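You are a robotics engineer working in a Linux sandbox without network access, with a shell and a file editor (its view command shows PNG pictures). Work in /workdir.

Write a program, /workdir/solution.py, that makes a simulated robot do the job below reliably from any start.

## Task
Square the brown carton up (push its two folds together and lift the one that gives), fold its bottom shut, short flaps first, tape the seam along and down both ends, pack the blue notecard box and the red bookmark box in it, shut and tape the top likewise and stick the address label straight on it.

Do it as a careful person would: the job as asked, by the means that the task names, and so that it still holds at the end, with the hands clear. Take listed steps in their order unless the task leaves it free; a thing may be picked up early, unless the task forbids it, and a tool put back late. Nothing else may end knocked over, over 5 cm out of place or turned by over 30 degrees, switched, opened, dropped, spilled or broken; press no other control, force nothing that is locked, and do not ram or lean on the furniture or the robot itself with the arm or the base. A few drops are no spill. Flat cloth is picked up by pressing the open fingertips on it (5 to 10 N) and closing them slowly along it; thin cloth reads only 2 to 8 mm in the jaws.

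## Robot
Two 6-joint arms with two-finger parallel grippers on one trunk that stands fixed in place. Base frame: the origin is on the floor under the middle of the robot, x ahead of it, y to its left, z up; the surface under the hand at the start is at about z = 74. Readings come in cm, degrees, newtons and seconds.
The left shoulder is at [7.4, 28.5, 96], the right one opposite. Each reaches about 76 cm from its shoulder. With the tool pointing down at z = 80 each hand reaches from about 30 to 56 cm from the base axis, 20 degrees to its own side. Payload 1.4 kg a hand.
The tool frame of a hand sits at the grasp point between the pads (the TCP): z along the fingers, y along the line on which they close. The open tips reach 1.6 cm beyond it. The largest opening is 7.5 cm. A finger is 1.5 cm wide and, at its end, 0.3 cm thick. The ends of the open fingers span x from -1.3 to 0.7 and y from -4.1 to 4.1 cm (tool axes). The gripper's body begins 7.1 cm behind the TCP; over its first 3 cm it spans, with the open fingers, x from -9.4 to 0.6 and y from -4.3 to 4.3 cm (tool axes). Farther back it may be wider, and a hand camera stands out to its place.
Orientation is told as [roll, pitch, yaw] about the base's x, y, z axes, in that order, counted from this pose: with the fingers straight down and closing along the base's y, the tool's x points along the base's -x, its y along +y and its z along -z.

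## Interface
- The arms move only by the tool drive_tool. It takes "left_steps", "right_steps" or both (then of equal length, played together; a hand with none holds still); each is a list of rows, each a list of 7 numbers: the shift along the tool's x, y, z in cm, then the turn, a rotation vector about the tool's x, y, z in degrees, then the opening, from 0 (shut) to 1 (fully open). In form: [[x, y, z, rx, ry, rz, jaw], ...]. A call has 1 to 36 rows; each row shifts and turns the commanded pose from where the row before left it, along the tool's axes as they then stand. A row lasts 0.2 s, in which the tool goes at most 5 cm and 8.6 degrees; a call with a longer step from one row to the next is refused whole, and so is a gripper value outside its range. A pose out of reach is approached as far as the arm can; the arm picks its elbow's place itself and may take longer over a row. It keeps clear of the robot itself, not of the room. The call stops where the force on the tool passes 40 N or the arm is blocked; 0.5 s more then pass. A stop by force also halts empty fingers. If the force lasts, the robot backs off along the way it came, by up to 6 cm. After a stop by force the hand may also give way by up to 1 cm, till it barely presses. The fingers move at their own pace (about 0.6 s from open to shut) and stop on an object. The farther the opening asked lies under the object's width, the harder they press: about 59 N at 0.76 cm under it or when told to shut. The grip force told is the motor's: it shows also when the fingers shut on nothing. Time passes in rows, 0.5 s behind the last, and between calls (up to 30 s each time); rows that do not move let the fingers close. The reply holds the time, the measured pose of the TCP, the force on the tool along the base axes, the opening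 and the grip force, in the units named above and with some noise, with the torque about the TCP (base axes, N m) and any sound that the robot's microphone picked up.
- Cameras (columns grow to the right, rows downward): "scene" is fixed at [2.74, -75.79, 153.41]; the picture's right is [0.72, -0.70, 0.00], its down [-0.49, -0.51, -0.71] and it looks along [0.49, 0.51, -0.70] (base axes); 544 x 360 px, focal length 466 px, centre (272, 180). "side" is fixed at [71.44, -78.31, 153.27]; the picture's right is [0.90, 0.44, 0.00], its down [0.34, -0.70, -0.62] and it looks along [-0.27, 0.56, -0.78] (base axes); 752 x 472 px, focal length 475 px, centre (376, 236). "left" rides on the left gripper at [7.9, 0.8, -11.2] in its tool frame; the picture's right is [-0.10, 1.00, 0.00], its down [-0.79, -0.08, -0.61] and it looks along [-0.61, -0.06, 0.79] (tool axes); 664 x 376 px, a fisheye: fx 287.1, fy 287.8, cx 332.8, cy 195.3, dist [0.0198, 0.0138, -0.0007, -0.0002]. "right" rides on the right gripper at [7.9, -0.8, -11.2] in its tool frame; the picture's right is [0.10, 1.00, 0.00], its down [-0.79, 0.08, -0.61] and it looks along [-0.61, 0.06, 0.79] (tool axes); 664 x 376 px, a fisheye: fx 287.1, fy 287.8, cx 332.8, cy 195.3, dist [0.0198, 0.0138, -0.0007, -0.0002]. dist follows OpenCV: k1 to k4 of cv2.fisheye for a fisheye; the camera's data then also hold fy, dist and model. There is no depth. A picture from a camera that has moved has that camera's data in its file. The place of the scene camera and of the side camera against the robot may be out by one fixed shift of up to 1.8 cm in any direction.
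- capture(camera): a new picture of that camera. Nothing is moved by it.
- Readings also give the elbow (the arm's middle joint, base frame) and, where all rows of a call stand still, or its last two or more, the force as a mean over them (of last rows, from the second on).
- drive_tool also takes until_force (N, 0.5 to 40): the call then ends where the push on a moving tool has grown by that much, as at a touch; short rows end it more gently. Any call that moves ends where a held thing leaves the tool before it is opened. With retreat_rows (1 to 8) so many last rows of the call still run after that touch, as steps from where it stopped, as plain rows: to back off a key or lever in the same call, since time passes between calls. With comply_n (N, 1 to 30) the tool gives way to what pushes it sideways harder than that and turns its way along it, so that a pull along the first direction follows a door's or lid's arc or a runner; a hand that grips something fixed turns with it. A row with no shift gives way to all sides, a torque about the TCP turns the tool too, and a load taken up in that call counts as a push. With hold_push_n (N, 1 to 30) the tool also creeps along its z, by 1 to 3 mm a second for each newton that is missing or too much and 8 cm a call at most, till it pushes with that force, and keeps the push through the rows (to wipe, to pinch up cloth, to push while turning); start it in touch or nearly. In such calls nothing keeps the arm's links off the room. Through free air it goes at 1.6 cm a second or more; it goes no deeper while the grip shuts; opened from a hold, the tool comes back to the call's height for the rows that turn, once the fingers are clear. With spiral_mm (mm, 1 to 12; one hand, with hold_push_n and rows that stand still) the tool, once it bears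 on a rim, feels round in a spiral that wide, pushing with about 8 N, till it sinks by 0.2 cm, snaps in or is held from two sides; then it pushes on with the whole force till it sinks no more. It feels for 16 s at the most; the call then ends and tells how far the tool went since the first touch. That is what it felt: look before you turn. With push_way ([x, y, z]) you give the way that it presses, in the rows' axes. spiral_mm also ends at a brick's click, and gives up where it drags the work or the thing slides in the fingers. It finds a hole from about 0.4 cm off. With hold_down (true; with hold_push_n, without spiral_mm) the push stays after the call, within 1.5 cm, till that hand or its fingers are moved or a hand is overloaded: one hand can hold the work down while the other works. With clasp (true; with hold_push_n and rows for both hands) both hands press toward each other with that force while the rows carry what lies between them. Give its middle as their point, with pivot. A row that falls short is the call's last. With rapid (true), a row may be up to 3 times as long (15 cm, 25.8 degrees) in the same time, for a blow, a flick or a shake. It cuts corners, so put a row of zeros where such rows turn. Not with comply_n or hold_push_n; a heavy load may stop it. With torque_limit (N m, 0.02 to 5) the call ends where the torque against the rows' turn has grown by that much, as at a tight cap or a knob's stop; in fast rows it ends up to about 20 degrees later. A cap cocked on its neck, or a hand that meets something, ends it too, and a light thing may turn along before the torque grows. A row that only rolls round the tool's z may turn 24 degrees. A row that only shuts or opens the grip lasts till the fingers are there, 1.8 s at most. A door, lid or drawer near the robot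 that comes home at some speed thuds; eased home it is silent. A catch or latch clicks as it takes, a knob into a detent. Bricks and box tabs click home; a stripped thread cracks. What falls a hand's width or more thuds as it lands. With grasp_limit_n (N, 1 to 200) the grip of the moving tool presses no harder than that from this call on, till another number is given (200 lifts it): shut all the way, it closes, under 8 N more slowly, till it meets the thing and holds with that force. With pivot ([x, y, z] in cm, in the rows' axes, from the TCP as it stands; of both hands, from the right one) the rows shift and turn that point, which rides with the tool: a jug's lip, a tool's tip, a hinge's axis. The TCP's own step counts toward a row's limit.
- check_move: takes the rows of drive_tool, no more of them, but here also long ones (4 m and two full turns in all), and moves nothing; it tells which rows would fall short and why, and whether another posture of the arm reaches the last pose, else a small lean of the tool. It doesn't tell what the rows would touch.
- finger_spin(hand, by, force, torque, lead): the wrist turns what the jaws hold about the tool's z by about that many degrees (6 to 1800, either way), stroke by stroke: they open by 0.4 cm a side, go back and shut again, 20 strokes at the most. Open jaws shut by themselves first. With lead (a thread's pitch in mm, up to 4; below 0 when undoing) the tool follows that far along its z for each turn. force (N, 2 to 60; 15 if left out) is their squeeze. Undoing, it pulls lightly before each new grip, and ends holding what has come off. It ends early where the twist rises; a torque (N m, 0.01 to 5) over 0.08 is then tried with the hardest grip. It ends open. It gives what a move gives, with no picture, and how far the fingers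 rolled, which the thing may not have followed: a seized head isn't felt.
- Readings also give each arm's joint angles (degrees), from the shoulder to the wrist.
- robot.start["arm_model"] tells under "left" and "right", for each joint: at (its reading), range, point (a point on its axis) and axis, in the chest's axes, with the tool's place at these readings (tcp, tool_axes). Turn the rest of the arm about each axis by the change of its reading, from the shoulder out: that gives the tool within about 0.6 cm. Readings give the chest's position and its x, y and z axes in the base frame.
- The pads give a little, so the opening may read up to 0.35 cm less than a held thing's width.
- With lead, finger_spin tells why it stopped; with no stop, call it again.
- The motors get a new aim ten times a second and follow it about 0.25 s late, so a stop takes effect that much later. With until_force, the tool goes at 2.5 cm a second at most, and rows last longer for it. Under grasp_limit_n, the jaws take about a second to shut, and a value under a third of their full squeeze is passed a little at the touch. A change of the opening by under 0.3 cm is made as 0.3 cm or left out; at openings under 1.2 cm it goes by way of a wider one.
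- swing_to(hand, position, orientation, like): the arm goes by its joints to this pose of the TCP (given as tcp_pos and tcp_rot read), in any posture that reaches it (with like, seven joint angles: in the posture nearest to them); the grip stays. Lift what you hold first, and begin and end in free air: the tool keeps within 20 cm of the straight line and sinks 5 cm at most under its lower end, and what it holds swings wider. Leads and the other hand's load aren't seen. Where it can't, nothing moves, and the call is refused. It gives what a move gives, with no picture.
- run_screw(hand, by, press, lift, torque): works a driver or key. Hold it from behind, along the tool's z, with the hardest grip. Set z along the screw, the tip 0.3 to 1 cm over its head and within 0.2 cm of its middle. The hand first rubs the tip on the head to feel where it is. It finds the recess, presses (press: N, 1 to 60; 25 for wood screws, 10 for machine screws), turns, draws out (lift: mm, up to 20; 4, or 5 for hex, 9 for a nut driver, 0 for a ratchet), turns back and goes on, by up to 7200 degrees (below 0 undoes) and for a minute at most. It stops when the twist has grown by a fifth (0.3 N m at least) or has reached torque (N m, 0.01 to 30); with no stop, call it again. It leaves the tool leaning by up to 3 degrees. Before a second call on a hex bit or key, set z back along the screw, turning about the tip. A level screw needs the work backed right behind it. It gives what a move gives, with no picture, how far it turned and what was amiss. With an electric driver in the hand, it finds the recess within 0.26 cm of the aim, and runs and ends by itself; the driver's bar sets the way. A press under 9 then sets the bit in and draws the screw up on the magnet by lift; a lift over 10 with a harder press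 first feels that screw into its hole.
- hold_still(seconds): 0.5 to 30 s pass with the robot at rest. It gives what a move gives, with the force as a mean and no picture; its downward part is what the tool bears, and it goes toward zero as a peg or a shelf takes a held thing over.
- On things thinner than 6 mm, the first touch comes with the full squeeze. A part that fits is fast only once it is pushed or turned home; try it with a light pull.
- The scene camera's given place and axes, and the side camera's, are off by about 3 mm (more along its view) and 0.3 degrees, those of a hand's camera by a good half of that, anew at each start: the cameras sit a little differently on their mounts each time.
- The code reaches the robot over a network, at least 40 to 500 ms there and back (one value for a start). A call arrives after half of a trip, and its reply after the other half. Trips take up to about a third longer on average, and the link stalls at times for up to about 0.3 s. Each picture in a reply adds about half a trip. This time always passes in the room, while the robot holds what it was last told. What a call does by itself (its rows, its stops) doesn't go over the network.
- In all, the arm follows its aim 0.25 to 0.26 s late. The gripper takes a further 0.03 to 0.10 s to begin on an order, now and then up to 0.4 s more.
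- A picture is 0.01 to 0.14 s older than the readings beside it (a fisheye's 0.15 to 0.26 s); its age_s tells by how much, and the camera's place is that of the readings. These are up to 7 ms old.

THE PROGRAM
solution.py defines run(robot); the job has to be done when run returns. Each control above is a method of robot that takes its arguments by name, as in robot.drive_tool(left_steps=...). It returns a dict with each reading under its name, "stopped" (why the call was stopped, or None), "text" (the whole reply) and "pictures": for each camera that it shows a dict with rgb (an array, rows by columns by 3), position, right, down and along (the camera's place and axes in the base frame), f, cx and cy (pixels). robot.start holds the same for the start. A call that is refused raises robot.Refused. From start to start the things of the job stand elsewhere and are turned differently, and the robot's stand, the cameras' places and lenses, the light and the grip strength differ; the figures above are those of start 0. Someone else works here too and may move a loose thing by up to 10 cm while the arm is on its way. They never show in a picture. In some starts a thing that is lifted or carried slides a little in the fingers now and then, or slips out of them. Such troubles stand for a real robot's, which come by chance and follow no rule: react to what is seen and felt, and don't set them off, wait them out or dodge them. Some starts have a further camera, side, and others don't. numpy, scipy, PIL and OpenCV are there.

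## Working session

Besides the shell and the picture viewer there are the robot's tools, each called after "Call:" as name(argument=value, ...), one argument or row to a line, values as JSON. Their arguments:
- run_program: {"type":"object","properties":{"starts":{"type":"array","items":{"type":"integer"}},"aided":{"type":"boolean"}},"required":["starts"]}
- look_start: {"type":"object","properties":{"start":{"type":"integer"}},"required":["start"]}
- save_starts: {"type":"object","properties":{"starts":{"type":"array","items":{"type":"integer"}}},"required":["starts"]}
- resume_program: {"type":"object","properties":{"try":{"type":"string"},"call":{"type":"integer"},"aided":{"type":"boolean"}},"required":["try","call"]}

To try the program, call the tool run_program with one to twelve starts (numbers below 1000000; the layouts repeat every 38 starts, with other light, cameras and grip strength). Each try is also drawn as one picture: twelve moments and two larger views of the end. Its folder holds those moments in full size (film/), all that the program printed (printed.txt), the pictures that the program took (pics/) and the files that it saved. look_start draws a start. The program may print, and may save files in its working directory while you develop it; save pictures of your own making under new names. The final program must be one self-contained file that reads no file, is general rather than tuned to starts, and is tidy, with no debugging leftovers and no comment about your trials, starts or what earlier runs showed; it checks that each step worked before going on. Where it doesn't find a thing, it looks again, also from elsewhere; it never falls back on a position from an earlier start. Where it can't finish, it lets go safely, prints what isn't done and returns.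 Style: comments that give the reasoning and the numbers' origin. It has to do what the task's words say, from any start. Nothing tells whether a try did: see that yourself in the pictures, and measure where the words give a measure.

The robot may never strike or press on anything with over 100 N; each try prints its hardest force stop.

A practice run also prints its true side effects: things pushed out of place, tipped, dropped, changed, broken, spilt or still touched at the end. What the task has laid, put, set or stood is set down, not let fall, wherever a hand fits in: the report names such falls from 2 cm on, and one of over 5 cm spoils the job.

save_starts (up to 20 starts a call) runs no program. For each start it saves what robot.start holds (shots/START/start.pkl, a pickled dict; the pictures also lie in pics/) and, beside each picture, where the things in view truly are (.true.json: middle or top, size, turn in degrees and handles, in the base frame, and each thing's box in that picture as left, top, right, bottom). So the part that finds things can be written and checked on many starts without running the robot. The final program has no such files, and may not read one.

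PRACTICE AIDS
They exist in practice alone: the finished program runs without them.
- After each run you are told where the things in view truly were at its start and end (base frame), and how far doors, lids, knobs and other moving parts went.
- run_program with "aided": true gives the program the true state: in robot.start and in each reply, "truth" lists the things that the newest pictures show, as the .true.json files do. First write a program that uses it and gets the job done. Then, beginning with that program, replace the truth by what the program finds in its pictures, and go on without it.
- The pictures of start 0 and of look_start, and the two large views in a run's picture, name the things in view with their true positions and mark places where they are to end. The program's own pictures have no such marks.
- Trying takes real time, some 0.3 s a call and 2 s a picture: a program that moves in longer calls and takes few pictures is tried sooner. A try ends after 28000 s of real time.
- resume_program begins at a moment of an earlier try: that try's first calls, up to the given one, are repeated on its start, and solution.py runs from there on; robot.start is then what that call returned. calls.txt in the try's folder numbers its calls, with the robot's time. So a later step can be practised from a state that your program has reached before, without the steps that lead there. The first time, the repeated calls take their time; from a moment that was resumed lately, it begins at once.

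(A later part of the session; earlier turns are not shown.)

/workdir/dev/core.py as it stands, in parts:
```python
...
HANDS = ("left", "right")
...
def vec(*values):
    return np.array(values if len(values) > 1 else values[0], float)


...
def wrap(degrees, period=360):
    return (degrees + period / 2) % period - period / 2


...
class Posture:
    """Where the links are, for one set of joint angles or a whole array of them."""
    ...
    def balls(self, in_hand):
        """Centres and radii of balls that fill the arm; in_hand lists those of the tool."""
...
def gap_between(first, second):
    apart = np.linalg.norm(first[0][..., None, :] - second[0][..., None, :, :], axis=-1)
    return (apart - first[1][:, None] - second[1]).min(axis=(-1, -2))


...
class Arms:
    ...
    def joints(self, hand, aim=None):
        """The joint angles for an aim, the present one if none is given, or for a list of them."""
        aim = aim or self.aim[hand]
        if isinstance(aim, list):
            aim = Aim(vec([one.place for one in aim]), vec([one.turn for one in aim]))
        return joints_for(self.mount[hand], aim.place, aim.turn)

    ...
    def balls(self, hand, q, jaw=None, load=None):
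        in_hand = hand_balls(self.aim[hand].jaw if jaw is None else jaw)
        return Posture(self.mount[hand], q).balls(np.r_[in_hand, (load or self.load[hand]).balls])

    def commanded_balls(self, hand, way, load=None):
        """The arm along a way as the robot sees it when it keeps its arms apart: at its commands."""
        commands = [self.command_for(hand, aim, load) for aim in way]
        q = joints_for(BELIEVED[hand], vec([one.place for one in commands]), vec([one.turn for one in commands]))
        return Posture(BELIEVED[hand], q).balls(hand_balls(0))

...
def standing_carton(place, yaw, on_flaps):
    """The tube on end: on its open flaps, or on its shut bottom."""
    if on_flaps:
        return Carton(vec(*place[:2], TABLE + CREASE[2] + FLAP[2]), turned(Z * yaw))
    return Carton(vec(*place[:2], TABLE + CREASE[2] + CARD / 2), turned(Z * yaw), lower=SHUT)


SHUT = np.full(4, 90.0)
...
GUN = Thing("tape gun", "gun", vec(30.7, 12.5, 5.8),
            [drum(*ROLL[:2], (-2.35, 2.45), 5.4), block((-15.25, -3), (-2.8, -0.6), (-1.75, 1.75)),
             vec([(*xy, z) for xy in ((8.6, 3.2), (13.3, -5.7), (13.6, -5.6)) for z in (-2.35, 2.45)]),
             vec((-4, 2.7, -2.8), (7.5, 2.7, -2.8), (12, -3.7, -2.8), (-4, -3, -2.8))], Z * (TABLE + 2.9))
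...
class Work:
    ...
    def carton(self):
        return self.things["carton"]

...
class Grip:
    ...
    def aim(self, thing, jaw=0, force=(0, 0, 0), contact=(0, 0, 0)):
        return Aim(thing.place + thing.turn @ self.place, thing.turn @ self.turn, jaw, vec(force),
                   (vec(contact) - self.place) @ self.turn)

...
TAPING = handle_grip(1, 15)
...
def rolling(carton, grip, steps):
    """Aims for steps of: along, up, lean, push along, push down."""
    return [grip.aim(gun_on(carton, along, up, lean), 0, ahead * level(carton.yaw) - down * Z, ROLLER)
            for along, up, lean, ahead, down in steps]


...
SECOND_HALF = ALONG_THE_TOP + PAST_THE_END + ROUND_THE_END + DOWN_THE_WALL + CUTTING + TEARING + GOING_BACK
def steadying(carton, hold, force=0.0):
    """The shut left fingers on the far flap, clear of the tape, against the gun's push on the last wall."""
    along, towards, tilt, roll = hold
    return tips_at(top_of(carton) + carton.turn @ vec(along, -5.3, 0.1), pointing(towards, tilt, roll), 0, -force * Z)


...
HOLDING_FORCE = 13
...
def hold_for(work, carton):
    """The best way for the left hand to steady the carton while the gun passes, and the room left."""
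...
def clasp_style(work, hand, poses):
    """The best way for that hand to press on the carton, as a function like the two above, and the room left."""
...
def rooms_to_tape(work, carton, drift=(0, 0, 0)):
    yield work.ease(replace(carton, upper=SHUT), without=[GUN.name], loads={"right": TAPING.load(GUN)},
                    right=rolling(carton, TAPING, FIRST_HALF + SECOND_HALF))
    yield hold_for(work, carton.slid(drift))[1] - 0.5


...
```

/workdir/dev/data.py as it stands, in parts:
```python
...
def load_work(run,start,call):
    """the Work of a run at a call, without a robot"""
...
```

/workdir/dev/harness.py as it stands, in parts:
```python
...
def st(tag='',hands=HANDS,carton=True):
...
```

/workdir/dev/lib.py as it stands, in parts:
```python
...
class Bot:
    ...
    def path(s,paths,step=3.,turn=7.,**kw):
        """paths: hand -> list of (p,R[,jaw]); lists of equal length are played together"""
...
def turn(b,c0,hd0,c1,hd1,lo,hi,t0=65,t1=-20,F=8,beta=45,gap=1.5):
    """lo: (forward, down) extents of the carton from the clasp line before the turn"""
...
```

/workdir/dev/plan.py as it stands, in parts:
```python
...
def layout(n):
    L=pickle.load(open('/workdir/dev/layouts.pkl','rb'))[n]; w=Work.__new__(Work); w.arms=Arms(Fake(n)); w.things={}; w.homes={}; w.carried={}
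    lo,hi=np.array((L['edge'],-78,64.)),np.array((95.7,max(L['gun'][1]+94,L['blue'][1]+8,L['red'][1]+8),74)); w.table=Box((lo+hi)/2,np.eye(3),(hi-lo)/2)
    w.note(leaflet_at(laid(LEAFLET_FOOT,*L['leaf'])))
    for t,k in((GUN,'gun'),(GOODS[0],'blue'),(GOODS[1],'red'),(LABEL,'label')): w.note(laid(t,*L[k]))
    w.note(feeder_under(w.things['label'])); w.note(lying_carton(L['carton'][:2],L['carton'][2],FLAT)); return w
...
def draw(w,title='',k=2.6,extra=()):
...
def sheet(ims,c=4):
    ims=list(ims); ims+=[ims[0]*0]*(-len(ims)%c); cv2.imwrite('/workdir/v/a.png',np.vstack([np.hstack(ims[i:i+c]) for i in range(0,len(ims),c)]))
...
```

```bash
cd /workdir && grep -n "def load_work" -A14 dev/data.py; cat > /tmp/k4.py <<'E'
import sys; sys.path.insert(0,'/workdir/dev')
from plan import *
import re,glob
def steps(run,s):
    t=open(f'/workdir/runs/{run:03d}_start{s}/printed.txt').read()
    return {int(a):int(b) for a,b in re.findall(r'== (\d+) \w+: call (\d+)',t)}
def terms(work,carton):
    arms, load = work.arms, TAPING.load(GUN)
    way = rolling(carton, TAPING, SECOND_HALF)
    gun_arm = arms.commanded_balls("right", way, load)
    handle_end = vec([aim.place + aim.turn @ load.balls[0, :3] for aim in way])
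    hold,room=hold_for(work,carton)
    steady = steadying(carton, hold, HOLDING_FORCE)
    left = Posture(arms.mount["left"], arms.joints("left", steady))
    d=np.linalg.norm(handle_end - (0.85 * left.forearm_root + 0.15 * left.knuckle), axis=1)-10.4
    g=gap_between(arms.commanded_balls("left", [steady]), gun_arm)-5.2
    return f'{carton.place[:2].round(1)} {carton.yaw:.0f} {hold} {room:.1f} elbow {g.min():.1f} handle {d.min():.1f} reach {next(rooms_to_tape(work,carton)):.1f}'
if __name__=='__main__':
  for s in sys.argv[2:]:
    run=int(sys.argv[1]); st=steps(run,s)
    for k in (6,13):
        if k in st:
            w=load_work(run,s,st[k]); e=load_work(run,s,st[k+1]).carton if k+1 in st else w.carton
            print(s,k,f'edge {w.edge:.1f}',terms(w,w.carton),'-> after',e.place[:2].round(1),round(e.yaw),st.get(k+1,0)-st[k])
E
python3 /tmp/k4.py 101 24 25 35 10 12 32 36 21 31 5 29
```

```text
36:def load_work(run,start,call):
37-    """the Work of a run at a call, without a robot"""
38-    import core
39-    G=dict(vars(core)); exec(open('/workdir/dev/harness.py').read(),G)
40-    n,r,T,off,stt=G['states'](run,start)[call]; w=Work.__new__(Work); w.arms=Arms(Fake(0)); w.eyes=Eyes.__new__(Eyes)
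41-    for o,d in zip((w,w.arms,w.eyes),G['thaw'](stt)): o.__dict__.update(d)
42-    w.arms.reply=r; w.T=T; w.off=off
43-    return w
```

```bash
cd /workdir && grep -a "==" runs/101_start24/printed.txt | head -4; cat lg | head -20
```

```text
#!/bin/bash
# lg [run[:start]...]: logs, without the sounds
[ -z "$1" ] && set -- $(ls /workdir/runs | tail -1 | cut -d_ -f1)
for r in "$@"; do s=${r#*:}; [ "$s" = "$r" ] && s='*'; for d in /workdir/runs/$(printf %03d $((10#${r%:*})))_start$s; do echo "--- $(basename $d)"
sed -E 's/dz-?0.00 //; s/ th90//; s/np.float64//g; s/ [BT]:-?0,-?0,-?0,-?0//g; s/ B:90,90,90,90//; s/-0\.0([] ,])/0\1/g; s/0\.0([] ])/0\1/g; s/ gun true-believed/ g/; s/([0-9])\.([] ])/\1\2/g; s/ cpu=[0-9]+//; s/^== ([0-9]+) [a-z_]+: call ([0-9]+) t=.*/=\1@\2/; s/  +/ /g' $d/log.txt | cut -c1-200 | awk '/HEARD (rip|snap)/{next} /^=[0-9]/{h=h" "$0;next} {if(h)print h;h="";print} END{if(h)print h}'; done; done
```

```bash
cd /workdir && sed -i 's/printed.txt/log.txt/' /tmp/k4.py && python3 /tmp/k4.py 101 24 25 35 10 12 32 36 21 31 5 29; echo; python3 /tmp/k4.py 100 24 25 31 35 | cut -c1-200
```

```text
24 6 edge 33.0 [ 42.4 -17.1] 116 (7, -90, 72, -80) -0.7 elbow -0.7 handle -0.7 reach 6.5 -> after [ 45.7 -15.6] 130 105
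24 13 edge 33.0 [ 46.7 -15.6] 130 (5, -90, 72, -80) 2.8 elbow 3.8 handle 3.0 reach 5.2 -> after [ 47.  -15.9] 129 81
25 6 edge 33.7 [ 42.4 -17.2] 123 (7, -90, 72, -45) 2.0 elbow 2.2 handle 2.0 reach 4.5 -> after [ 44.8 -17.1] 135 76
35 6 edge 29.0 [ 38.4 -17.7] 118 (7, -105, 80, 0) 1.2 elbow 1.4 handle 1.2 reach 4.7 -> after [ 38.5 -17.9] 120 75
35 13 edge 29.0 [ 44.5 -17.9] 131 (5, -105, 72, -80) 2.9 elbow 4.4 handle 4.1 reach 3.5 -> after [ 44.4 -17.9] 130 75
10 6 edge 29.7 [ 38.2 -10.4] 124 (7, -105, 80, -80) 1.3 elbow 1.3 handle 1.7 reach 5.6 -> after [ 39.8 -10.4] 133 75
10 13 edge 29.7 [ 43.3 -17.6] 132 (5, -105, 72, -80) 2.3 elbow 5.5 handle 5.1 reach 2.3 -> after [ 43.3 -17.7] 131 75
12 6 edge 34.0 [ 42.2 -14.1] 120 (7, -90, 80, 0) 0.7 elbow 0.7 handle 0.7 reach 6.0 -> after [ 42.4 -14.3] 122 75
12 13 edge 34.0 [ 46.2 -14.7] 131 (5, -105, 72, -80) 2.9 elbow 4.6 handle 3.0 reach 4.0 -> after [ 46.4 -14.6] 131 75
32 6 edge 33.3 [ 42.5 -18.2] 118 (7, -90, 72, -80) 0.1 elbow 0.2 handle 0.1 reach 5.5 -> after [ 42.5 -18.2] 118 -306
36 6 edge 23.7 [ 37.5 -14. ] 128 (5, -105, 72, -80) 2.9 elbow 4.3 handle 3.4 reach 4.5 -> after [ 37.4 -13.9] 127 78
36 13 edge 23.7 [ 42.8 -18. ] 131 (5, -105, 72, -80) 2.0 elbow 4.8 handle 5.0 reach 2.0 -> after [ 42.6 -18. ] 130 76
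21 6 edge 33.0 [ 41.6 -13.6] 123 (7, -90, 72, -80) 0.8 elbow 1.0 handle 0.8 reach 6.3 -> after [ 41.6 -13.6] 123 -210
31 6 edge 33.3 [ 41.9 -13.5] 126 (7, -105, 80, 0) 1.8 elbow 1.8 handle 1.8 reach 5.8 -> after [ 42.5 -13.8] 128 85
31 13 edge 33.3 [ 46.2 -15.8] 131 (5, -105, 80, -80) 2.9 elbow 3.5 handle 3.0 reach 5.1 -> after [ 45.9 -16. ] 131 81
5 6 edge 28.7 [ 39.1 -18.5] 125 (5, -105, 72, -80) 2.8 elbow 4.0 handle 3.1 reach 4.5 -> after [ 39.1 -18.1] 125 81
5 13 edge 28.7 [ 44.7 -16.9] 131 (5, -105, 72, -80) 2.9 elbow 4.0 handle 3.9 reach 3.8 -> after [ 44.9 -16.9] 130 81
29 6 edge 18.3 [ 33.6 -13.3] 127 (5, -105, 72, -80) 1.0 elbow 4.3 handle 4.0 reach 1.0 -> after [ 33.7 -13.3] 127 80
29 13 edge 18.3 [ 42.9 -20.4] 127 (7, -90, 80, 0) 2.1 elbow 2.6 handle 4.2 reach 2.6 -> after [ 42.9 -20.3] 127 82

24 6 edge 33.0 [ 43.  -12.6] 125 (7, -90, 80, 0) 1.1 elbow 1.1 handle 1.3 reach 6.8 -> after [ 43.  -12.6] 125 -250
25 6 edge 33.7 [ 42.4 -12.8] 126 (7, -90, 72, -45) 1.9 elbow 2.1 handle 1.9 reach 5.1 -> after [ 42.2 -12.5] 126 75
25 13 edge 33.7 [ 46.2 -10.3] 135 (5, -90, 80, 0) 2.6 elbow 2.9 handle 2.6 reach 4.7 -> after [ 46.3 -10.5] 134 74
31 6 edge 33.3 [ 42.2 -13.5] 125 (7, -105, 80, 0) 1.6 elbow 1.6 handle 1.7 reach 5.8 -> after [ 42.1 -13.3] 126 81
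31 13 edge 33.3 [ 45.8 -10.4] 136 (5, -105, 72, -80) 2.5 elbow 2.5 handle 4.3 reach 4.2 -> after [ 46.  -10.5] 136 80
35 6 edge 29.0 [ 38.3 -15.4] 121 (7, -105, 80, 0) 1.7 elbow 1.7 handle 1.7 reach 5.0 -> after [ 39.8 -16.9] 123 334
35 13 edge 29.0 [ 43.4 -17.4] 131 (5, -105, 72, -80) 2.6 elbow 4.7 handle 4.6 reach 2.6 -> after [ 43.4 -17.3] 131 80
```

```bash
cd /workdir && cat > /tmp/k5.py <<'E'
import sys; sys.path.insert(0,'/workdir/dev'); sys.path.insert(0,'/tmp')
from k4 import *
import core
G=dict(vars(core)); exec(open('/workdir/dev/harness.py').read(),G)
R=[]
for d in sorted(glob.glob('/workdir/runs/09[9]_*')+glob.glob('/workdir/runs/10[01]_*')):
    run,s=re.findall(r'(\d+)_start(\d+)',d)[0]; run=int(run); st=steps(run,s)
    if 6 not in st: continue
    X=G['states'](run,s); K=lambda n:G['thaw'](X[n][4])[0]['things']['carton']
    plan=K(st[4]-3); row=[]
    for k in (4,5,6):
        c=K(st[k]+1); row+=[*((c.place-plan.place)@plan.turn)[:2],wrap(c.yaw-plan.yaw)]
    if 13 in st:
        p2=K(st[9]-3); c=K(st[9]+1); row+=[*((c.place-p2.place)@p2.turn)[:2],wrap(c.yaw-p2.yaw)]
        a=K(st[12]+1); c=K(st[13]+1); row+=[*((c.place-a.place)@a.turn)[:2],wrap(c.yaw-a.yaw)]
        R.append(row)
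    print(run,s,plan.place[:2].round(0),round(plan.yaw),np.round(row,1))
print(np.median(R,axis=0).round(1),np.std(R,axis=0).round(1))
E
python3 /tmp/k5.py | sed 's/  */ /g'
```

```text
99 10 [ 41. -17.] 124 [-0.1 0.3 -0.2 0.5 1.2 0.6 1.3 2.4 -4.6 -0. 0.7 0.2 0.2 0.2 1. ]
99 14 [ 40. -18.] 124 [ 0.4 1.2 0.4 0.6 1.5 1.1 1.7 1.4 1. 0. 0.9 -0.3 0.3 -0. -0.7]
99 16 [ 38. -18.] 130 [-0.1 0.4 -1.8 0.5 1.3 -1.9 1.2 1.3 -2.7 0.3 0.7 0.4 0.4 0. -0.4]
99 18 [ 42. -18.] 124 [-0. 0.2 -1.1 0.3 0.8 -1. 1.1 0.8 -1. -0.1 1. -0.5 0.1 -0.1 0.1]
99 19 [42. -8.] 135 [ 0.5 1.2 -0.2 1. 1.8 -0.2 2.2 2.5 -3. -0.1 1. -0. 0.3 0.1 0.5]
99 20 [ 40. -20.] 124 [ 0.3 0.6 -1. 0.9 1.6 -0.7 2.4 2.5 -3.1 -0.4 0.9 -0.9 0.3 0.2 -0.1]
99 21 [ 45. -18.] 124 [-0.1 1.9 -0.5 0.3 2.2 -0.6 1.3 2.3 -1.9 0. 0.5 -0.6 0.2 0.1 0.2]
99 22 [ 41. -16.] 130 [ 0.6 1. -0.5 0.8 1.4 -0.3 3.1 2.1 -3.2 -0.3 0.9 0.4 0.1 0.1 0.7]
99 42 [ 38. -16.] 124 [ 0.2 0.5 -1. 0.9 1.4 -0.4 1.7 2. -2.2 -0.2 1.1 0.9 0.2 0.2 1.1]
99 49 [ 41. -14.] 130 [-0.3 0.5 -1.6 0.3 1. -1.6 0.9 2. -5.7 -0.1 0.9 -0.1 0.6 -0.2 0.4]
99 53 [ 40. -18.] 124 [ 0.1 1.1 -0.3 0.5 1.5 -0.2 1.7 1.6 -4. -0.1 0.8 -0.4 0.3 0.2 1. ]
99 83 [ 42. -16.] 130 [ 0.5 1.6 0.1 0.8 2.4 -0.1 1.7 2.7 -0.9 0.2 1.3 -0.4 0.2 0.1 0.2]
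100 23 [ 42. -13.] 130 [-0.5 1.1 1. 0.3 2.4 0.3 1.2 3. -1. -0.2 1. -0.2 0.5 0. -0.4]
100 24 [ 45. -13.] 130 [ 0.3 0.9 -1.2 0.3 1.1 -1.4 1.6 1.2 -5. ]
100 25 [ 46. -13.] 130 [ 0.5 1.1 0.3 0.9 1.3 0.4 2.2 2.4 -3.5 0.3 0.6 0.6 0.5 -0. -0.3]
100 26 [ 40. -16.] 130 [ 0.1 0.4 -0.8 0.8 1. -1.6 2.1 1.2 -2.3 0.1 0.5 0.1 0.4 0.2 0.2]
100 27 [ 40. -16.] 130 [-1.1 1.7 0.1 -0.6 3.2 -1.4 0.2 3.7 -2.3 -0.1 1.1 -1.2 0.2 0.4 -0.4]
100 28 [ 39. -16.] 130 [ 0.1 0.7 -1.2 0.8 1.6 -0.8 1.4 1.6 -1.1 -0. 1. -0.2 0.4 0.1 0.1]
100 30 [ 42. -12.] 130 [-0.3 0.5 -2.8 0.2 1.2 -3.5 1.4 2.2 -7.9 -0.2 0.9 -0.3 0.3 0.3 0.5]
100 31 [ 45. -13.] 130 [ 0.4 1.2 -0.2 0.5 1.6 0.1 1.6 2.7 -4.5 0. 0.9 0.5 0.4 -0.1 0.2]
100 34 [ 42. -11.] 130 [-0.5 1. -1.9 -0.1 1.4 -1.6 0.7 1.9 -3.8 -0.1 0.7 -0.5 0.2 0.2 0.5]
100 35 [ 41. -15.] 127 [ 0. 0.6 -1.8 0.6 1.6 -1.8 1.3 2.4 -6. -0.4 1.3 -1.4 0.5 0.1 0.5]
100 36 [ 40. -14.] 130 [ 0.3 0.7 -0.7 0.9 1.7 -1.5 1.9 1.9 -1. 0.1 0.7 -0.2 0.2 -0. 1.3]
100 37 [ 39. -12.] 130 [-0.4 0.6 -1.1 0.2 1.2 -0.6 1. 2.2 -3.9 0. 0.9 0.4 0.1 0.1 0.1]
101 10 [ 42. -10.] 130 [ 0.1 1.3 0.8 0.7 1.7 0.7 1.9 2.9 -5.5 0.2 0.8 0. 0.2 0.1 1.1]
101 12 [ 45. -14.] 124 [ 0.6 1.8 0.4 1. 2.1 -0.4 1.5 2.4 -3.8 -0.1 0.8 -1.2 0.3 0.2 -0. ]
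101 21 [ 45. -13.] 130 [ 0.4 1.3 -1. 0.6 1.9 -1.4 1.7 3. -7.2]
101 24 [ 45. -18.] 124 [ 0.6 0.7 -1.9 0.4 1. -1.5 2.2 1.7 -8.3 0.5 0.5 -0.4 -0. 0.1 -0.1]
101 25 [ 46. -18.] 124 [ 0.7 1.7 -0.1 1. 2. 0.1 2.5 2.3 -1.1]
101 29 [ 36. -14.] 130 [ 0.4 0.7 -1.7 1. 1.7 -2.3 2.3 1.6 -3.3 -0.2 0.7 0.2 0.3 -0. -0.1]
101 31 [ 45. -13.] 130 [ 0.5 1.4 0.3 0.9 2. -0.2 1.8 3. -4.4 -0.1 1.3 -0.2 0.4 0.4 -0.2]
101 32 [ 45. -18.] 124 [-0.1 0.8 -2. 0.3 1.4 -1. 1.4 2.4 -6.4]
101 35 [ 41. -18.] 124 [-0. 0.7 -2.2 0.5 1.5 -1.7 1.7 2. -5.8 -0.3 0.7 -0.6 0.2 0.1 0.2]
101 36 [ 40. -14.] 130 [-0.2 0.7 -1.2 0.2 1.5 -1.6 1.4 1.7 -2.1 -0. 0.9 0.5 0.2 0.2 0.6]
101 5 [ 41. -19.] 124 [ 0.2 0.3 1.2 0.7 0.8 1.9 1.3 1. 1.5 0.2 0.6 -0.1 0.5 -0.1 -0.2]
[ 0.1 0.7 -0.7 0.6 1.5 -0.6 1.6 2.1 -3.2 -0.1 0.9 -0.2 0.3 0.1 0.2] [0.4 0.5 1. 0.4 0.5 1.1 0.6 0.6 2.2 0.2 0.2 0.5 0.1 0.1 0.5]
```

```bash
cd /workdir && cat src/65_flaps.py
```

```text
# ---------------------------------------------------------------- folding the flaps

# The flaps, with the carton's length pointing to the robot's left.
SHORT, NEAR, FAR = {"left": 0, "right": 1}, 2, 3


def on_flap(carton, k, turn, angle, force=0.0, jaw=0.35, radius=5.3):
    """The flap between the open fingers, the outer one's pad pushing it over."""
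    hinge, inward = carton.hinge(k)
    pad = -np.sign(inward @ turn[:, 1]) * jaw * OPENING / 2 * Y
    onwards = inward * cos(angle) - Z * sin(angle)
    point = hinge + radius * (inward * sin(angle) + Z * cos(angle)) - 0.2 * onwards
    return replace(tips_at(point - turn @ pad, turn, jaw, force * onwards), contact=TIP + pad)


# Ways to hold a hand at a short flap: its tilt along the crease and, for reach, its lean inwards.
AT_SHORTS = [(25, 0), (10, 0), (40, 0), (25, 10), (25, 20), (10, 20), (40, 20), (25, 30)]


def short_turn(carton, hand, style, angle=0):
    """The jaws close across the flap. Deep in the carton the fingers lean, to keep off its rim."""
    inward = carton.hinge(SHORT[hand])[1]
    lean = turned(cross(inward, Z) * np.interp(angle, (0, 100), (style[1], 20)))
    return lean @ pointing(heading(inward) + (90 if hand == "left" else -90), style[0])


def on_short(carton, hand, style, angle, force=0.0):
    # Half folded, the flap lies across the jaws, and would wedge between them unless they are wide.
    jaw = np.interp(angle, (8, 35, 70, 100), (0.35, 0.55, 0.55, 0.35))
    return on_flap(carton, SHORT[hand], short_turn(carton, hand, style, angle), angle, force, jaw)


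def over_short(carton, hand, style, radius=5.2, jaw=0):
    """Astride the flap. Pinched, it bends out nearly into line with the fingers."""
    (hinge, inward), angle = carton.hinge(SHORT[hand]), carton.upper[SHORT[hand]] if jaw else -0.8 * style[1]
    return tips_at(hinge + radius * (inward * sin(angle) + Z * cos(angle)), short_turn(carton, hand, style), jaw)


def short_style(work, hand, found, goal):
    """The best way for that hand to take its short flap and fold it at the goal, and the room left."""
    def rate(style):
        way = [on_short(goal, hand, style, angle) for angle in (0, 45, 90, 137)]
        way.append(way[0].shifted(4 * Z))
        taking = [over_short(replace(found, upper=np.zeros(4)), hand, style, radius, 0.7) for radius in (9, 5)]
        return min(work.ease(replace(goal, upper=SHUT), **{hand: way}),
                   work.ease(replace(found, upper=SHUT), **{hand: taking}) + 1)

    return roomiest(AT_SHORTS, rate)


def take_shorts(work, goal, styles):
    """Pinch both short flaps, and by them slide the carton to the goal and make it square."""
    arms, found = work.arms, work.carton

    def pinching(pose, *how):
        return {hand: over_short(pose, hand, styles[hand], *how) for hand in HANDS}

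    work.travel(**pinching(found, 9, 0.7))
    arms.move(step=1.5, **pinching(found, 5.2, 0.7))
    # Leaning fingers would tip the light carton, unless the upright ones already hold it.
    for hand in sorted(HANDS, key=lambda hand: styles[hand][1]):
        arms.move(**{hand: pinching(found)[hand]})
        check(0.05 < arms.grip(hand, 0) < 1, "the fingers have missed a flap")
    # The creases pull the tube back against the soft hands, by a sixth of the way that it has come.
    way = together([pinching(replace(pose, corner=corner)) for pose, corner
                    in zip(sliding(found, goal), np.linspace(found.corner, 90 - (found.corner - 90) / 6, 7))])
    arms.move(step=1, turn=3, **{hand: [aim.shifted(0.3 * Z) for aim in aims] + aims[-1:] for hand, aims in way.items()})
    trailing = np.mean([arms.measured(hand).tip - arms.aim[hand].tip for hand in HANDS], axis=0)
    work.note(replace(found, place=goal.place + trailing * (1, 1, 0), turn=goal.turn, corner=90))


def fold_short(work, hand, style):
    """Fold that hand's short flap, while the other hand pinches another flap and takes up the push.

    A flap springs back by 55 degrees, so it has to be folded as far as it goes, to 137. It gives at
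    about 5.5 N. The soft arm trails a stiffer flap, and the finger would then slide down to the
    crease, so the force is corrected every 20 degrees.
    """
    arms, carton, other, k = work.arms, work.carton, other_than(hand), SHORT[hand]
    pinch, held, (hinge, inward) = arms.aim[other], arms.measured(other).tip, carton.hinge(k)

    def push(*way, twist=0):
        turn = turned(Z * twist) @ pinch.turn
        arms.move(step=1, **{hand: list(way), other: [tips_at(pinch.tip, turn, 0, -aim.force * (1, 1, 0)) for aim in way]})

    def fold(start, twist, force=5.5):
        for angle in (angle for angle in range(20, 141, 20) if angle > start + 5):
            push(*(on_short(carton, hand, style, angle - before, force) for before in (12, 0)), twist=twist)
            tool, moved = arms.measured(hand), (arms.measured(other).tip - held) * (1, 1, 0)
            out = tool.place + tool.turn @ arms.aim[hand].contact - hinge - moved
            felt = np.degrees(np.arctan2(out @ inward, out[2]))
            if felt < angle - 35:
                break
            force += 0.08 * (angle - felt) + 1.5 * (angle == 120)
        return felt

    if not arms.aim[hand].jaw:
        # Pinching jaws open under load, lest the tube spring out of square and block the flap.
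        push(replace(arms.aim[hand], force=5.5 * inward))
    reached = fold(carton.upper[k], 0)
    # In a tube 3 degrees out of square, the flap's corner lands on a wall. Twisting the other hand shears it.
    for twist in (4, -4):
        if reached < 120:
            push(on_short(carton, hand, style, min(reached, 65), 2))
            reached = fold(min(reached, 65), twist)
    work.note(replace(carton, upper=np.where(np.arange(4) == k, max(reached - 55, carton.upper[k]), carton.upper)))
    push(*(on_short(carton, hand, style, min(reached, angle)) for angle in (120, 90, 60)),
         over_short(replace(carton, upper=np.zeros(4)), hand, style, 9, 0.35))
    arms.grip(other, 0.6)
    arms.move(**{other: arms.aim[other].backed(5)})
    check(reached > 120, "a short flap does not go in")


def at_long_end(carton, hand, hold, angle, jaw=0):
    """A long flap, at that angle, between the fingers at the hand's own end of it."""
    (k, tilt, roll), away = hold, carton.yaw + 180 * (hand == "left")
    hinge, inward = carton.hinge(k)
    swing = turned(cross(Z, inward) * angle)
    return tips_at(hinge - 7.8 * level(away) + swing @ (4.8 * Z), swing @ pointing(away, tilt, roll), jaw)


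def hold_by_long(work, hand, passing):
    """Hold the carton by a long flap, clear of the other hand's way."""
    carton = work.carton

    def taking(hold):
        on = at_long_end(carton, hand, hold, carton.upper[hold[0]], 0.7)
        return [on.backed(3).shifted(2 * Z), on]

    off, on = taking(choose("hold the carton", product((FAR, NEAR), (15, 35, 65, 55, 75), (0, 180)), lambda hold: min(
        work.ease(replace(carton, upper=SHUT), **{hand: aim, other_than(hand): passing}) for aim in taking(hold))))
    work.travel(**{hand: off, other_than(hand): passing[0]})
    work.arms.move(step=1.5, **{hand: on})
    check(0.05 < work.arms.grip(hand, 0) < 1, "the fingers have missed a flap")


def fold_shorts(work, goal):
    """Fold the short flaps in, unless they are. The first one then keeps the tube square for the second."""
    if work.carton.upper[:2].max() < 20:
        styles = {hand: short_style(work, hand, work.carton, replace(goal, corner=90))[0] for hand in HANDS}
        take_shorts(work, goal, styles)
        fold_short(work, "left", styles["left"])
    for hand in HANDS:
        carton, resting = work.carton, work.carton.upper[SHORT[hand]]
        if resting < 65:
            style = short_style(work, hand, carton, carton)[0]
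            way = [on_short(carton, hand, style, angle) for angle in (resting - 10, 70, 137)]
            hold_by_long(work, other_than(hand), [way[0].shifted(5 * Z), *way])
            work.arms.move(step=1.5, **{hand: way[0]})
            fold_short(work, hand, style)


# Ways to hold the hands at the long flaps, each coming along the creases from its own end. The left
# one pinches its flap; the right one only pushes, so besides its tilt it may slant against the creases.
AT_LONGS = {"left": [(FAR, tilt, 0) for tilt in (65, 55, 75)],
            "right": list(product((-10, -20, -28), (35, 45, 25)))}
HALF_SHUT = 50
# Where the flaps come to rest once all four have been folded.
AJAR = vec(86, 86, 45, 45)


def long_turn(carton, style):
    return pointing(carton.yaw + style[0], style[1])


def top_of(carton):
    """The middle of the seam when the upper flaps are shut."""
    return carton.place + (CREASE[2] + CARD / 2) * Z


def bending_far(carton, style, angle, jaw=0):
    """The far flap pinched at its left end and turned about its crease.

    The crease takes 50 N cm. With 9 N downwards along a line 5.5 cm inside it, the hand gives
    that moment, and the carton neither slides nor tips.
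    """
    aim, (hinge, inward) = at_long_end(carton, "left", style, angle, jaw), carton.hinge(FAR)
    line = hinge + 7.8 * level(carton.yaw) + min(5.5, angle / 3) * inward
    return replace(aim, force=-9 * Z * (jaw == 0), contact=(line - aim.place) @ aim.turn)


def far_way(carton, style):
    """The left hand's aims: off its flap and astride it, bending it, drawing off."""
    d, angles = level(carton.yaw), np.linspace(carton.upper[FAR], HALF_SHUT, 7)
    on, last = bending_far(carton, style, angles[0], 0.7), bending_far(carton, style, HALF_SHUT, 0.3)
    bending = [bending_far(carton, style, angle) for angle in angles]
    return [on.shifted(3 * d + 3 * Z), on], bending, [last, last.shifted(5 * d)]


def on_both_shorts(carton):
    """Fully open, the fingers just span the gap between the two short flaps."""
    on = tips_at(top_of(carton) + 1.5 * level(carton.yaw + 90) - 0.9 * Z, pointing(carton.yaw - 90, 25), 1, -2 * Z)
    return [on.backed(10), on.backed(3), on]


def on_both_longs(carton, style, along, angle, force):
    """One finger on each long flap, so that their sideways pushes cancel."""
    gap = (WIDTH - 2 * 5.4 * sin(angle) + CARD * cos(angle) + 1.5 * abs(sin(style[0]))) / abs(cos(style[0]))
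    point = top_of(carton) + along * level(carton.yaw) + 5.4 * cos(angle) * Z
    return tips_at(point, long_turn(carton, style), min(1, gap / OPENING), -force * Z)


def shutting(carton, style, along):
    return [on_both_longs(carton, style, along, angle, 14) for angle in (HALF_SHUT, 60, 70, 80, 90)]


def near_way(carton, style):
    """The right hand's aims: over its flap and outside it, pushing it half shut, shutting both, drawing off.

    While one finger pushes, the hand is rolled so that the other passes over the far flap's edge.
    """
    d = level(carton.yaw)
    steps = ((-20, 0, 10, 18), (-20, 0, 6.5, 18), (0, 2, 6, 18), (10, 6, 6, 18), (20, 8, 6, 18), (35, 8.5, 5.8, 18),
             (HALF_SHUT, 8.5, 5.5, 12))
    way = [on_flap(carton, NEAR, turned(-roll * d) @ long_turn(carton, style), angle, force, 1, radius).shifted(2 * d)
           for angle, force, radius, roll in steps]
    leaving = [on_both_longs(carton, style, 2, angle, 0) for angle in (90, 60, 40)]
    return way[:2], way[2:], shutting(carton, style, 2 + 3 * sin(style[0])), leaving + [leaving[-1].shifted(5 * Z)]


def chain(*parts):
    return [aim for part in parts for aim in (part if isinstance(part, list) else [part])]


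def long_style(work, carton, hand):
    way = far_way if hand == "left" else near_way
    return roomiest(AT_LONGS[hand], lambda style: work.ease(replace(carton, upper=SHUT), **{hand: chain(*way(carton, style))}))


def fold_longs(work):
    """Fold the long flaps down once; they then stay about half shut.

    The short flaps stand some 10 degrees proud, and a long flap would wedge on their edges. So
    they are held down until the far flap lies on them.
    """
    arms, carton = work.arms, work.carton
    left, right = (long_style(work, carton, hand)[0] for hand in HANDS)
    (taking, bending, leaving), (over, pushing, pressing, rising) = far_way(carton, left), near_way(carton, right)
    holding = on_both_shorts(carton)
    work.travel(left=taking[0], right=holding[0])
    arms.move(step=1.5, left=taking[1])
    check(0.05 < arms.grip("left", 0) < 1, "the fingers have missed a flap")
    arms.move(step=1.5, right=holding)
    arms.move(step=1, turn=3, left=bending)
    arms.move(right=[holding[0], *over])
    # The left hand takes up the right one's push, or the carton would slide and tip.
    for aim in pushing:
        arms.move(step=1, right=aim, left=replace(bending[-1], force=bending[-1].force - aim.force * (1, 1, 0)))
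    arms.move(step=1, right=replace(pressing[0], force=-10 * Z), left=replace(bending[-1], force=np.zeros(3)))
    for hand, way in (("left", leaving), ("right", pressing)):
        for aim in way:
            arms.move(step=1, **{hand: aim})
    arms.move(step=1, right=rising)
```

```bash
cd /workdir && cat > /tmp/k6.py <<'E'
import sys; sys.path.insert(0,'/workdir/dev')
from plan import *
w=layout(24)
for k in list(w.things):
    if k!='carton': w.things.pop(k)
G=clasp_style.__globals__; old=list(G['CLASPS'])
new=old+[(*way,roll) for way in ((60,60),(60,75),(60,90),(50,45),(50,90),(60,45),(70,75)) for roll in (90,270)]
for x,y in ((40,-17),(42,-14),(42,-18),(45,-14),(45,-18),(47,-16)):
  for yaw in (125,132,139,146):
    c=replace(standing_carton((x,y),yaw,True),upper=SHUT); r=[]
    for L in (old,new):
        G['CLASPS']=L
        for hand in HANDS[::-1]:
            s,room=clasp_style(w,hand,[c]); r+=[s.keywords['style'],round(room,1)]
    print(x,y,yaw,*r[:4],'|',*r[4:6])
E
python3 /tmp/k6.py
```

```text
40 -17 125 (50, 60, 90) 5.0 (30, 0, 90) 5.6 | (50, 60, 90) 5.0
40 -17 132 (50, 60, 90) 1.9 (30, 0, 90) 5.4 | (60, 60, 90) 6.4
40 -17 139 (50, 60, 90) -6.0 (30, 0, 90) 4.0 | (60, 60, 90) 4.7
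40 -17 146 (50, 60, 90) -9.0 (30, 0, 90) 2.1 | (60, 45, 90) 2.3
42 -14 125 (50, 60, 90) 5.6 (30, 20, 90) 2.1 | (50, 60, 90) 5.6
42 -14 132 (50, 60, 90) 3.5 (30, 0, 90) 5.7 | (50, 60, 90) 3.5
42 -14 139 (50, 60, 90) 0.0 (30, 0, 90) 4.8 | (60, 60, 90) 6.4
42 -14 146 (50, 60, 90) -8.6 (30, 0, 90) 3.0 | (60, 60, 90) 2.9
42 -18 125 (50, 60, 90) 4.1 (30, 20, 90) 2.1 | (50, 60, 90) 4.1
42 -18 132 (50, 60, 90) 0.8 (30, 0, 90) 5.7 | (60, 60, 90) 6.4
42 -18 139 (50, 60, 90) -7.4 (30, 0, 90) 4.3 | (60, 60, 90) 3.6
42 -18 146 (50, 60, 90) -11.1 (30, 0, 90) 2.5 | (70, 75, 90) 3.7
45 -14 125 (50, 60, 90) 5.5 (30, 20, 90) 3.5 | (50, 60, 90) 5.5
45 -14 132 (50, 60, 90) 2.8 (30, 20, 90) 2.9 | (50, 60, 90) 2.8
45 -14 139 (50, 60, 90) -6.3 (30, 20, 90) 2.5 | (60, 60, 90) 6.1
45 -14 146 (50, 60, 90) -11.6 (30, 20, 90) 2.4 | (70, 75, 90) 3.1
45 -18 125 (50, 60, 90) 3.8 (30, 20, 90) 3.5 | (50, 60, 90) 3.8
45 -18 132 (50, 60, 90) -5.1 (30, 20, 90) 2.9 | (60, 60, 90) 6.3
45 -18 139 (50, 60, 90) -9.1 (30, 20, 90) 2.5 | (60, 60, 90) 2.9
45 -18 146 (50, 60, 90) -14.6 (30, 20, 90) 2.4 | (70, 75, 90) 3.5
47 -16 125 (50, 60, 90) 5.2 (40, 60, 90) 2.3 | (50, 60, 90) 5.2
47 -16 132 (50, 60, 90) 0.7 (40, 75, 90) 2.2 | (60, 60, 90) 5.9
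47 -16 139 (50, 60, 90) -9.2 (50, 60, 90) 2.3 | (60, 60, 90) 3.9
47 -16 146 (50, 60, 90) -14.0 (40, 75, 90) 2.0 | (70, 75, 90) 3.2
```

```bash
cd /workdir && head -12 dev/tr.py; python3 dev/tr.py 101 21 256 266 | cut -c1-220; python3 - <<'E'
import sys; sys.path.insert(0,'/workdir/dev')
from plan import *
for c in (260,263,300,345,393):
    w=load_work(101,'21',c); g=w.things['tape gun']; t=w.T.get('red tape gun')
    print(c,g.place.round(1),g.turn.round(2).tolist(),t and (t['centre'],t.get('turn_deg')), w.edge)
w=load_work(101,'21',393); sheet([draw(w,21,4)],1)
E
```

```text
"""tr RUN START a b [hands]: true carton and the hands' errors and forces, call by call"""
import sys; sys.path.insert(0,'/workdir/dev')
from data import *
import core,types
a=sys.argv[1:]; G=dict(vars(core)); exec(open('/workdir/dev/harness.py').read(),G); X=G['states'](int(a[0]),a[1])
hands=[h for h in HANDS if len(a)<5 or h[0] in a[4]]
for n in range(int(a[2]),int(a[3])+1):
    if n not in X: continue
    _,r,T,off,stt=X[n]; A=Arms(Fake(0)); A.__dict__.update(G['thaw'](stt)[1]); A.reply=r
    G['S']=types.SimpleNamespace(n=n,r=r,T=T,off=off); G['ARMS']=A; G['st']('',hands)
#256  c[42.0 -13.9 86.1] hd127 dz0.00 th90 sh87 B:90,90,90,90 T:-0,0,1,-1 L e[0.2 -0.2 0.1] F[-2.0 3.2 -12.9] w0.0 R e[0.1 -0.1 -0.6] F[1.8 -3.5 4.1] w2.2
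#257  c[42.0 -13.9 86.1] hd127 dz0.00 th90 sh87 B:90,90,90,90 T:-0,0,1,-1 L e[0.2 -0.2 0.1] F[-2.0 3.2 -12.9] w0.0 R e[-0.1 0.2 -0.6] F[2.2 -3.8 5.3] w2.2
#258  c[42.0 -13.9 86.1] hd127 dz0.00 th90 sh87 B:90,90,90,90 T:-0,0,1,-0 L e[0.2 -0.2 0.1] F[-2.0 3.2 -12.9] w0.0 R e[-0.2 0.4 0.0] F[3.0 -4.1 3.8] w2.2
#259  c[42.0 -13.9 86.1] hd127 dz0.00 th90 sh87 B:90,90,90,90 T:-0,0,1,-0 L e[0.2 -0.2 0.2] F[-1.5 2.5 -13.0] w0.0 R e[0.5 -0.3 0.5] F[-1.1 -2.2 4.3] w2.2
#260  c[42.0 -13.8 86.1] hd127 dz0.00 th90 sh87 B:90,90,90,90 T:-0,0,1,-0 L e[0.1 -0.4 0.2] F[-0.5 1.9 -12.8] w0.0 R e[0.2 -0.0 0.1] F[-1.1 -0.2 4.9] w2.2
#261  c[39.4 -10.6 86.1] hd120 dz0.00 th90 sh87 B:90,90,90,90 T:0,1,0,-0 L e[0.0 -0.3 -0.2] F[-0.2 1.6 0.7] w0.0 R e[-2.0 3.2 10.6] F[8.3 9.8 -13.3] w0.0
#262  c[39.4 -10.6 86.1] hd120 dz0.00 th90 sh87 B:90,90,90,90 T:0,1,0,-0 L e[-0.0 -0.0 -0.0] F[0.0 0.1 0.0] w0.0 R e[0.0 0.0 0.1] F[-0.1 -0.1 -0.1] w0.0
#263  c[39.4 -10.6 86.1] hd120 dz0.00 th90 sh87 B:90,90,90,90 T:0,1,0,-0 L e[-0.1 -0.1 -0.4] F[0.1 0.6 0.7] w0.0 R e[0.0 0.0 0.1] F[-0.1 -0.1 -0.1] w0.0
#264  c[39.4 -10.6 86.1] hd120 dz0.00 th90 sh87 B:90,90,90,90 T:0,1,0,-0 L e[-0.1 -0.1 -0.4] F[0.1 0.6 0.7] w0.0 R e[0.0 0.0 -0.0] F[-0.2 -0.1 0.0] w0.0
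#265  c[39.4 -10.6 86.1] hd120 dz0.00 th90 sh87 B:90,90,90,90 T:0,1,0,-0 L e[-0.1 -0.1 -0.4] F[0.1 0.7 0.7] w0.0 R e[0.2 -0.0 -0.5] F[-1.4 -0.5 0.6] w0.0
#266  c[39.4 -10.6 86.1] hd120 dz0.00 th90 sh87 B:90,90,90,90 T:0,1,0,-0 L e[0.3 0.1 -0.0] F[-0.5 0.0 0.3] w0.0 R e[0.2 -0.0 -0.5] F[-1.4 -0.5 0.6] w0.0
260 [ 48.  -58.1  76.9] [[0.87, -0.49, 0.0], [0.49, 0.87, 0.0], [0.0, 0.0, 1.0]] ([33.0, 0.7, 101.9], None) 33.00000000000004
263 [ 48.  -58.1  76.9] [[0.87, -0.49, 0.0], [0.49, 0.87, 0.0], [0.0, 0.0, 1.0]] ([33.0, 0.7, 101.9], None) 33.00000000000004
300 [ 60.6 -61.5  77.9] [[-0.98, 0.18, -0.05], [0.16, 0.97, 0.2], [0.09, 0.19, -0.98]] ([33.0, 0.7, 101.9], None) 33.00000000000004
345 [ 65.3 -61.6  75.9] [[0.87, 0.44, -0.23], [-0.29, 0.08, -0.95], [-0.4, 0.89, 0.2]] ([63.2, -67.8, 76.7], None) 33.00000000000004
393 [ 62.7 -70.   76.9] [[-0.97, 0.24, 0.0], [0.24, 0.97, 0.0], [0.0, 0.0, -1.0]] ([63.4, -70.3, 76.7], None) 33.00000000000004
```

View /workdir/runs/101_start21/film.png

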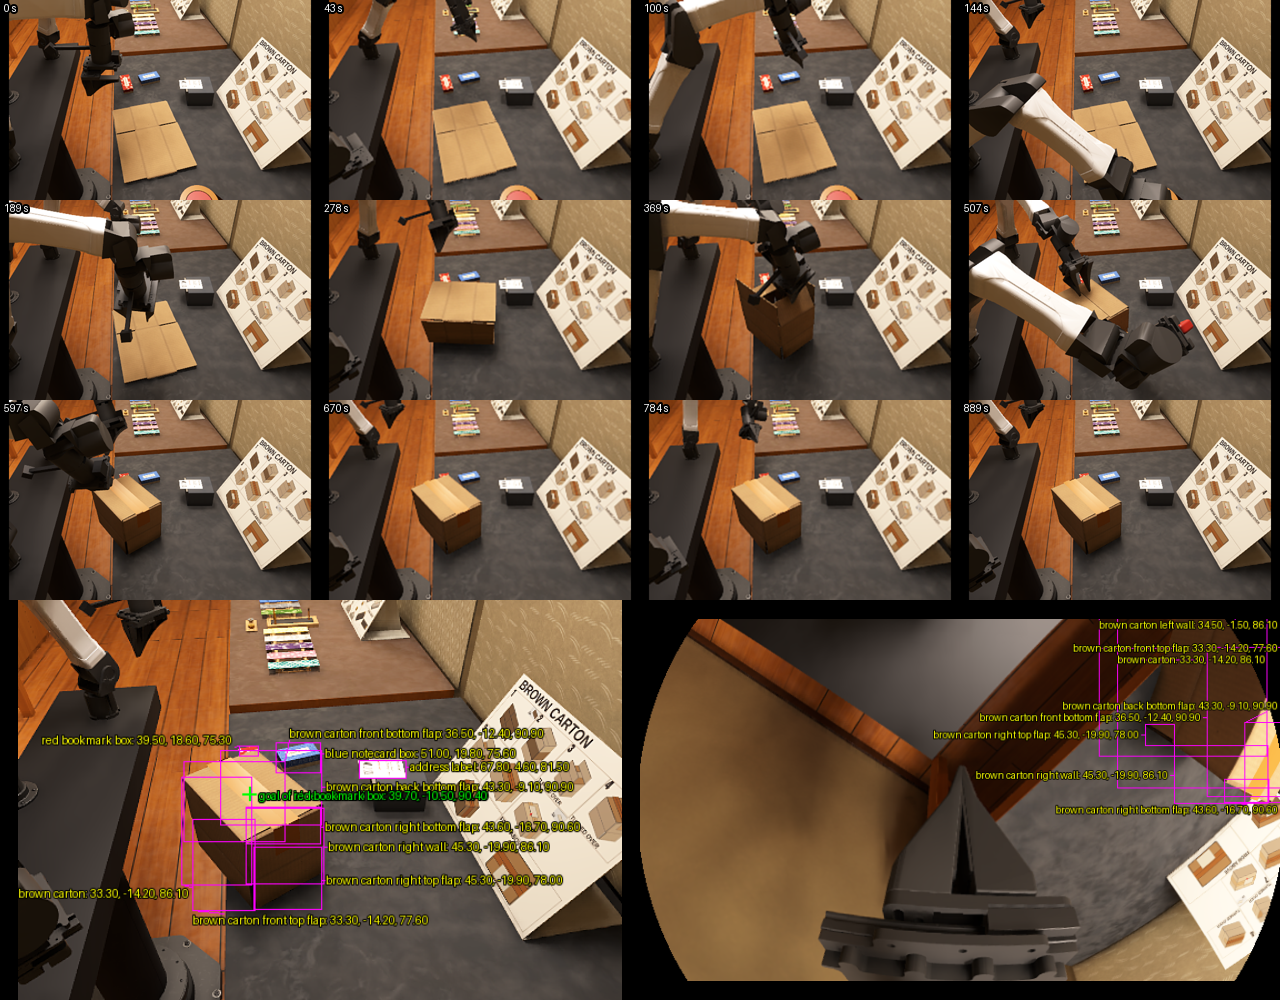

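```bash
cd /workdir && for d in runs/08[5-9]_* runs/09*_* runs/10*_*; do f=$d/log.txt; [ -f $f ] || continue; n=$(grep -c "STOP.*left the tool" $f); last=$(grep "^== " $f | tail -1 | cut -d' ' -f2); first=$(grep "^== " $f | head -1 | cut -d' ' -f2); if [ $n -gt 0 ]; then echo "$(basename $d) steps $first-$last: $(awk '/^== /{s=$2} /STOP.*left the tool/{printf "%s(%s,after %s) ", $1, ($0~/right hand/?"R":"L"), s}' $f) $(grep -a '^Not done' $f | cut -c1-90)"; fi; done; ls -d runs/08[5-9]_* runs/09*_* runs/10*_* | wc -l;  grep -l "^== 7 " runs/08[5-9]_*/log.txt runs/09*_*/log.txt runs/10*_*/log.txt | wc -l
```

```text
086_start2 steps 0-6: #306(R,after 6)  Not done 7 taping the bottom: the right hand cannot reach [ 60. -49.  87.] #329
086_start5 steps 0-6: #289(R,after 6)  Not done 7 taping the bottom: the right hand cannot reach [ 51. -59.  87.] #312
086_start6 steps 0-6: #211(R,after 6)  Not done 7 taping the bottom: the right hand cannot reach [ 58. -13.  87.] #234
086_start8 steps 0-4: #69(R,after 0)  Not done 5 folding the bottom's short flaps: the left hand finds no free way to [15. 40. 9
087_start33 steps 0-6: #246(R,after 6)  Not done 7 taping the bottom: the tape gun is not to be seen #430
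087_start6 steps 0-14: #335(R,after 6) #513(R,after 6) #721(R,after 13)  Not done 15 sticking the label on: the label is not in the left hand #919
089_start33 steps crash:-crash:: #0(R,after )  
092_start2 steps 0-4: #70(R,after 0)  Not done 5 folding the bottom's short flaps: the right hand cannot reach [ 52. -23. 102.] 
092_start6 steps 0-11: #372(R,after 11)  Not done 12 folding the top's short flaps: the short flaps have not gone in #450
092_start8 steps 0-13: #245(R,after 6) #283(R,after 6)  Not done 14 taping the top: the tape gun has been moved #633
094_start0 steps 0-crash:: #262(R,after 6) #322(R,after 6)  
097_start41 steps 0-18: #580(R,after 13)  
097_start46 steps 0-18: #88(L,after 1)  
097_start50 steps 0-18: #376(L,after 10)  
098_start40 steps 0-18: #767(R,after 16)  
098_start44 steps 0-18: #363(L,after 9)  
098_start45 steps 0-6: #264(R,after 6) #265(R,after 6)  Not done 7 taping the bottom: there is no room to move the tape gun #351
098_start67 steps 0-18: #557(L,after 9)  
099_start10 steps 0-18: #351(R,after 6) #620(L,after 10) #758(R,after 13) #835(R,after 13) #892(R,after 13)  
099_start18 steps 0-18: #361(L,after 10)  
099_start19 steps 0-18: #365(L,after 9)  
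099_start20 steps 0-18: #364(L,after 9)  
101_start10 steps 0-18: #359(L,after 10)  
101_start21 steps 0-6: #261(R,after 6)  Not done 7 taping the bottom: there is no room to move the tape gun #393
86
55
```

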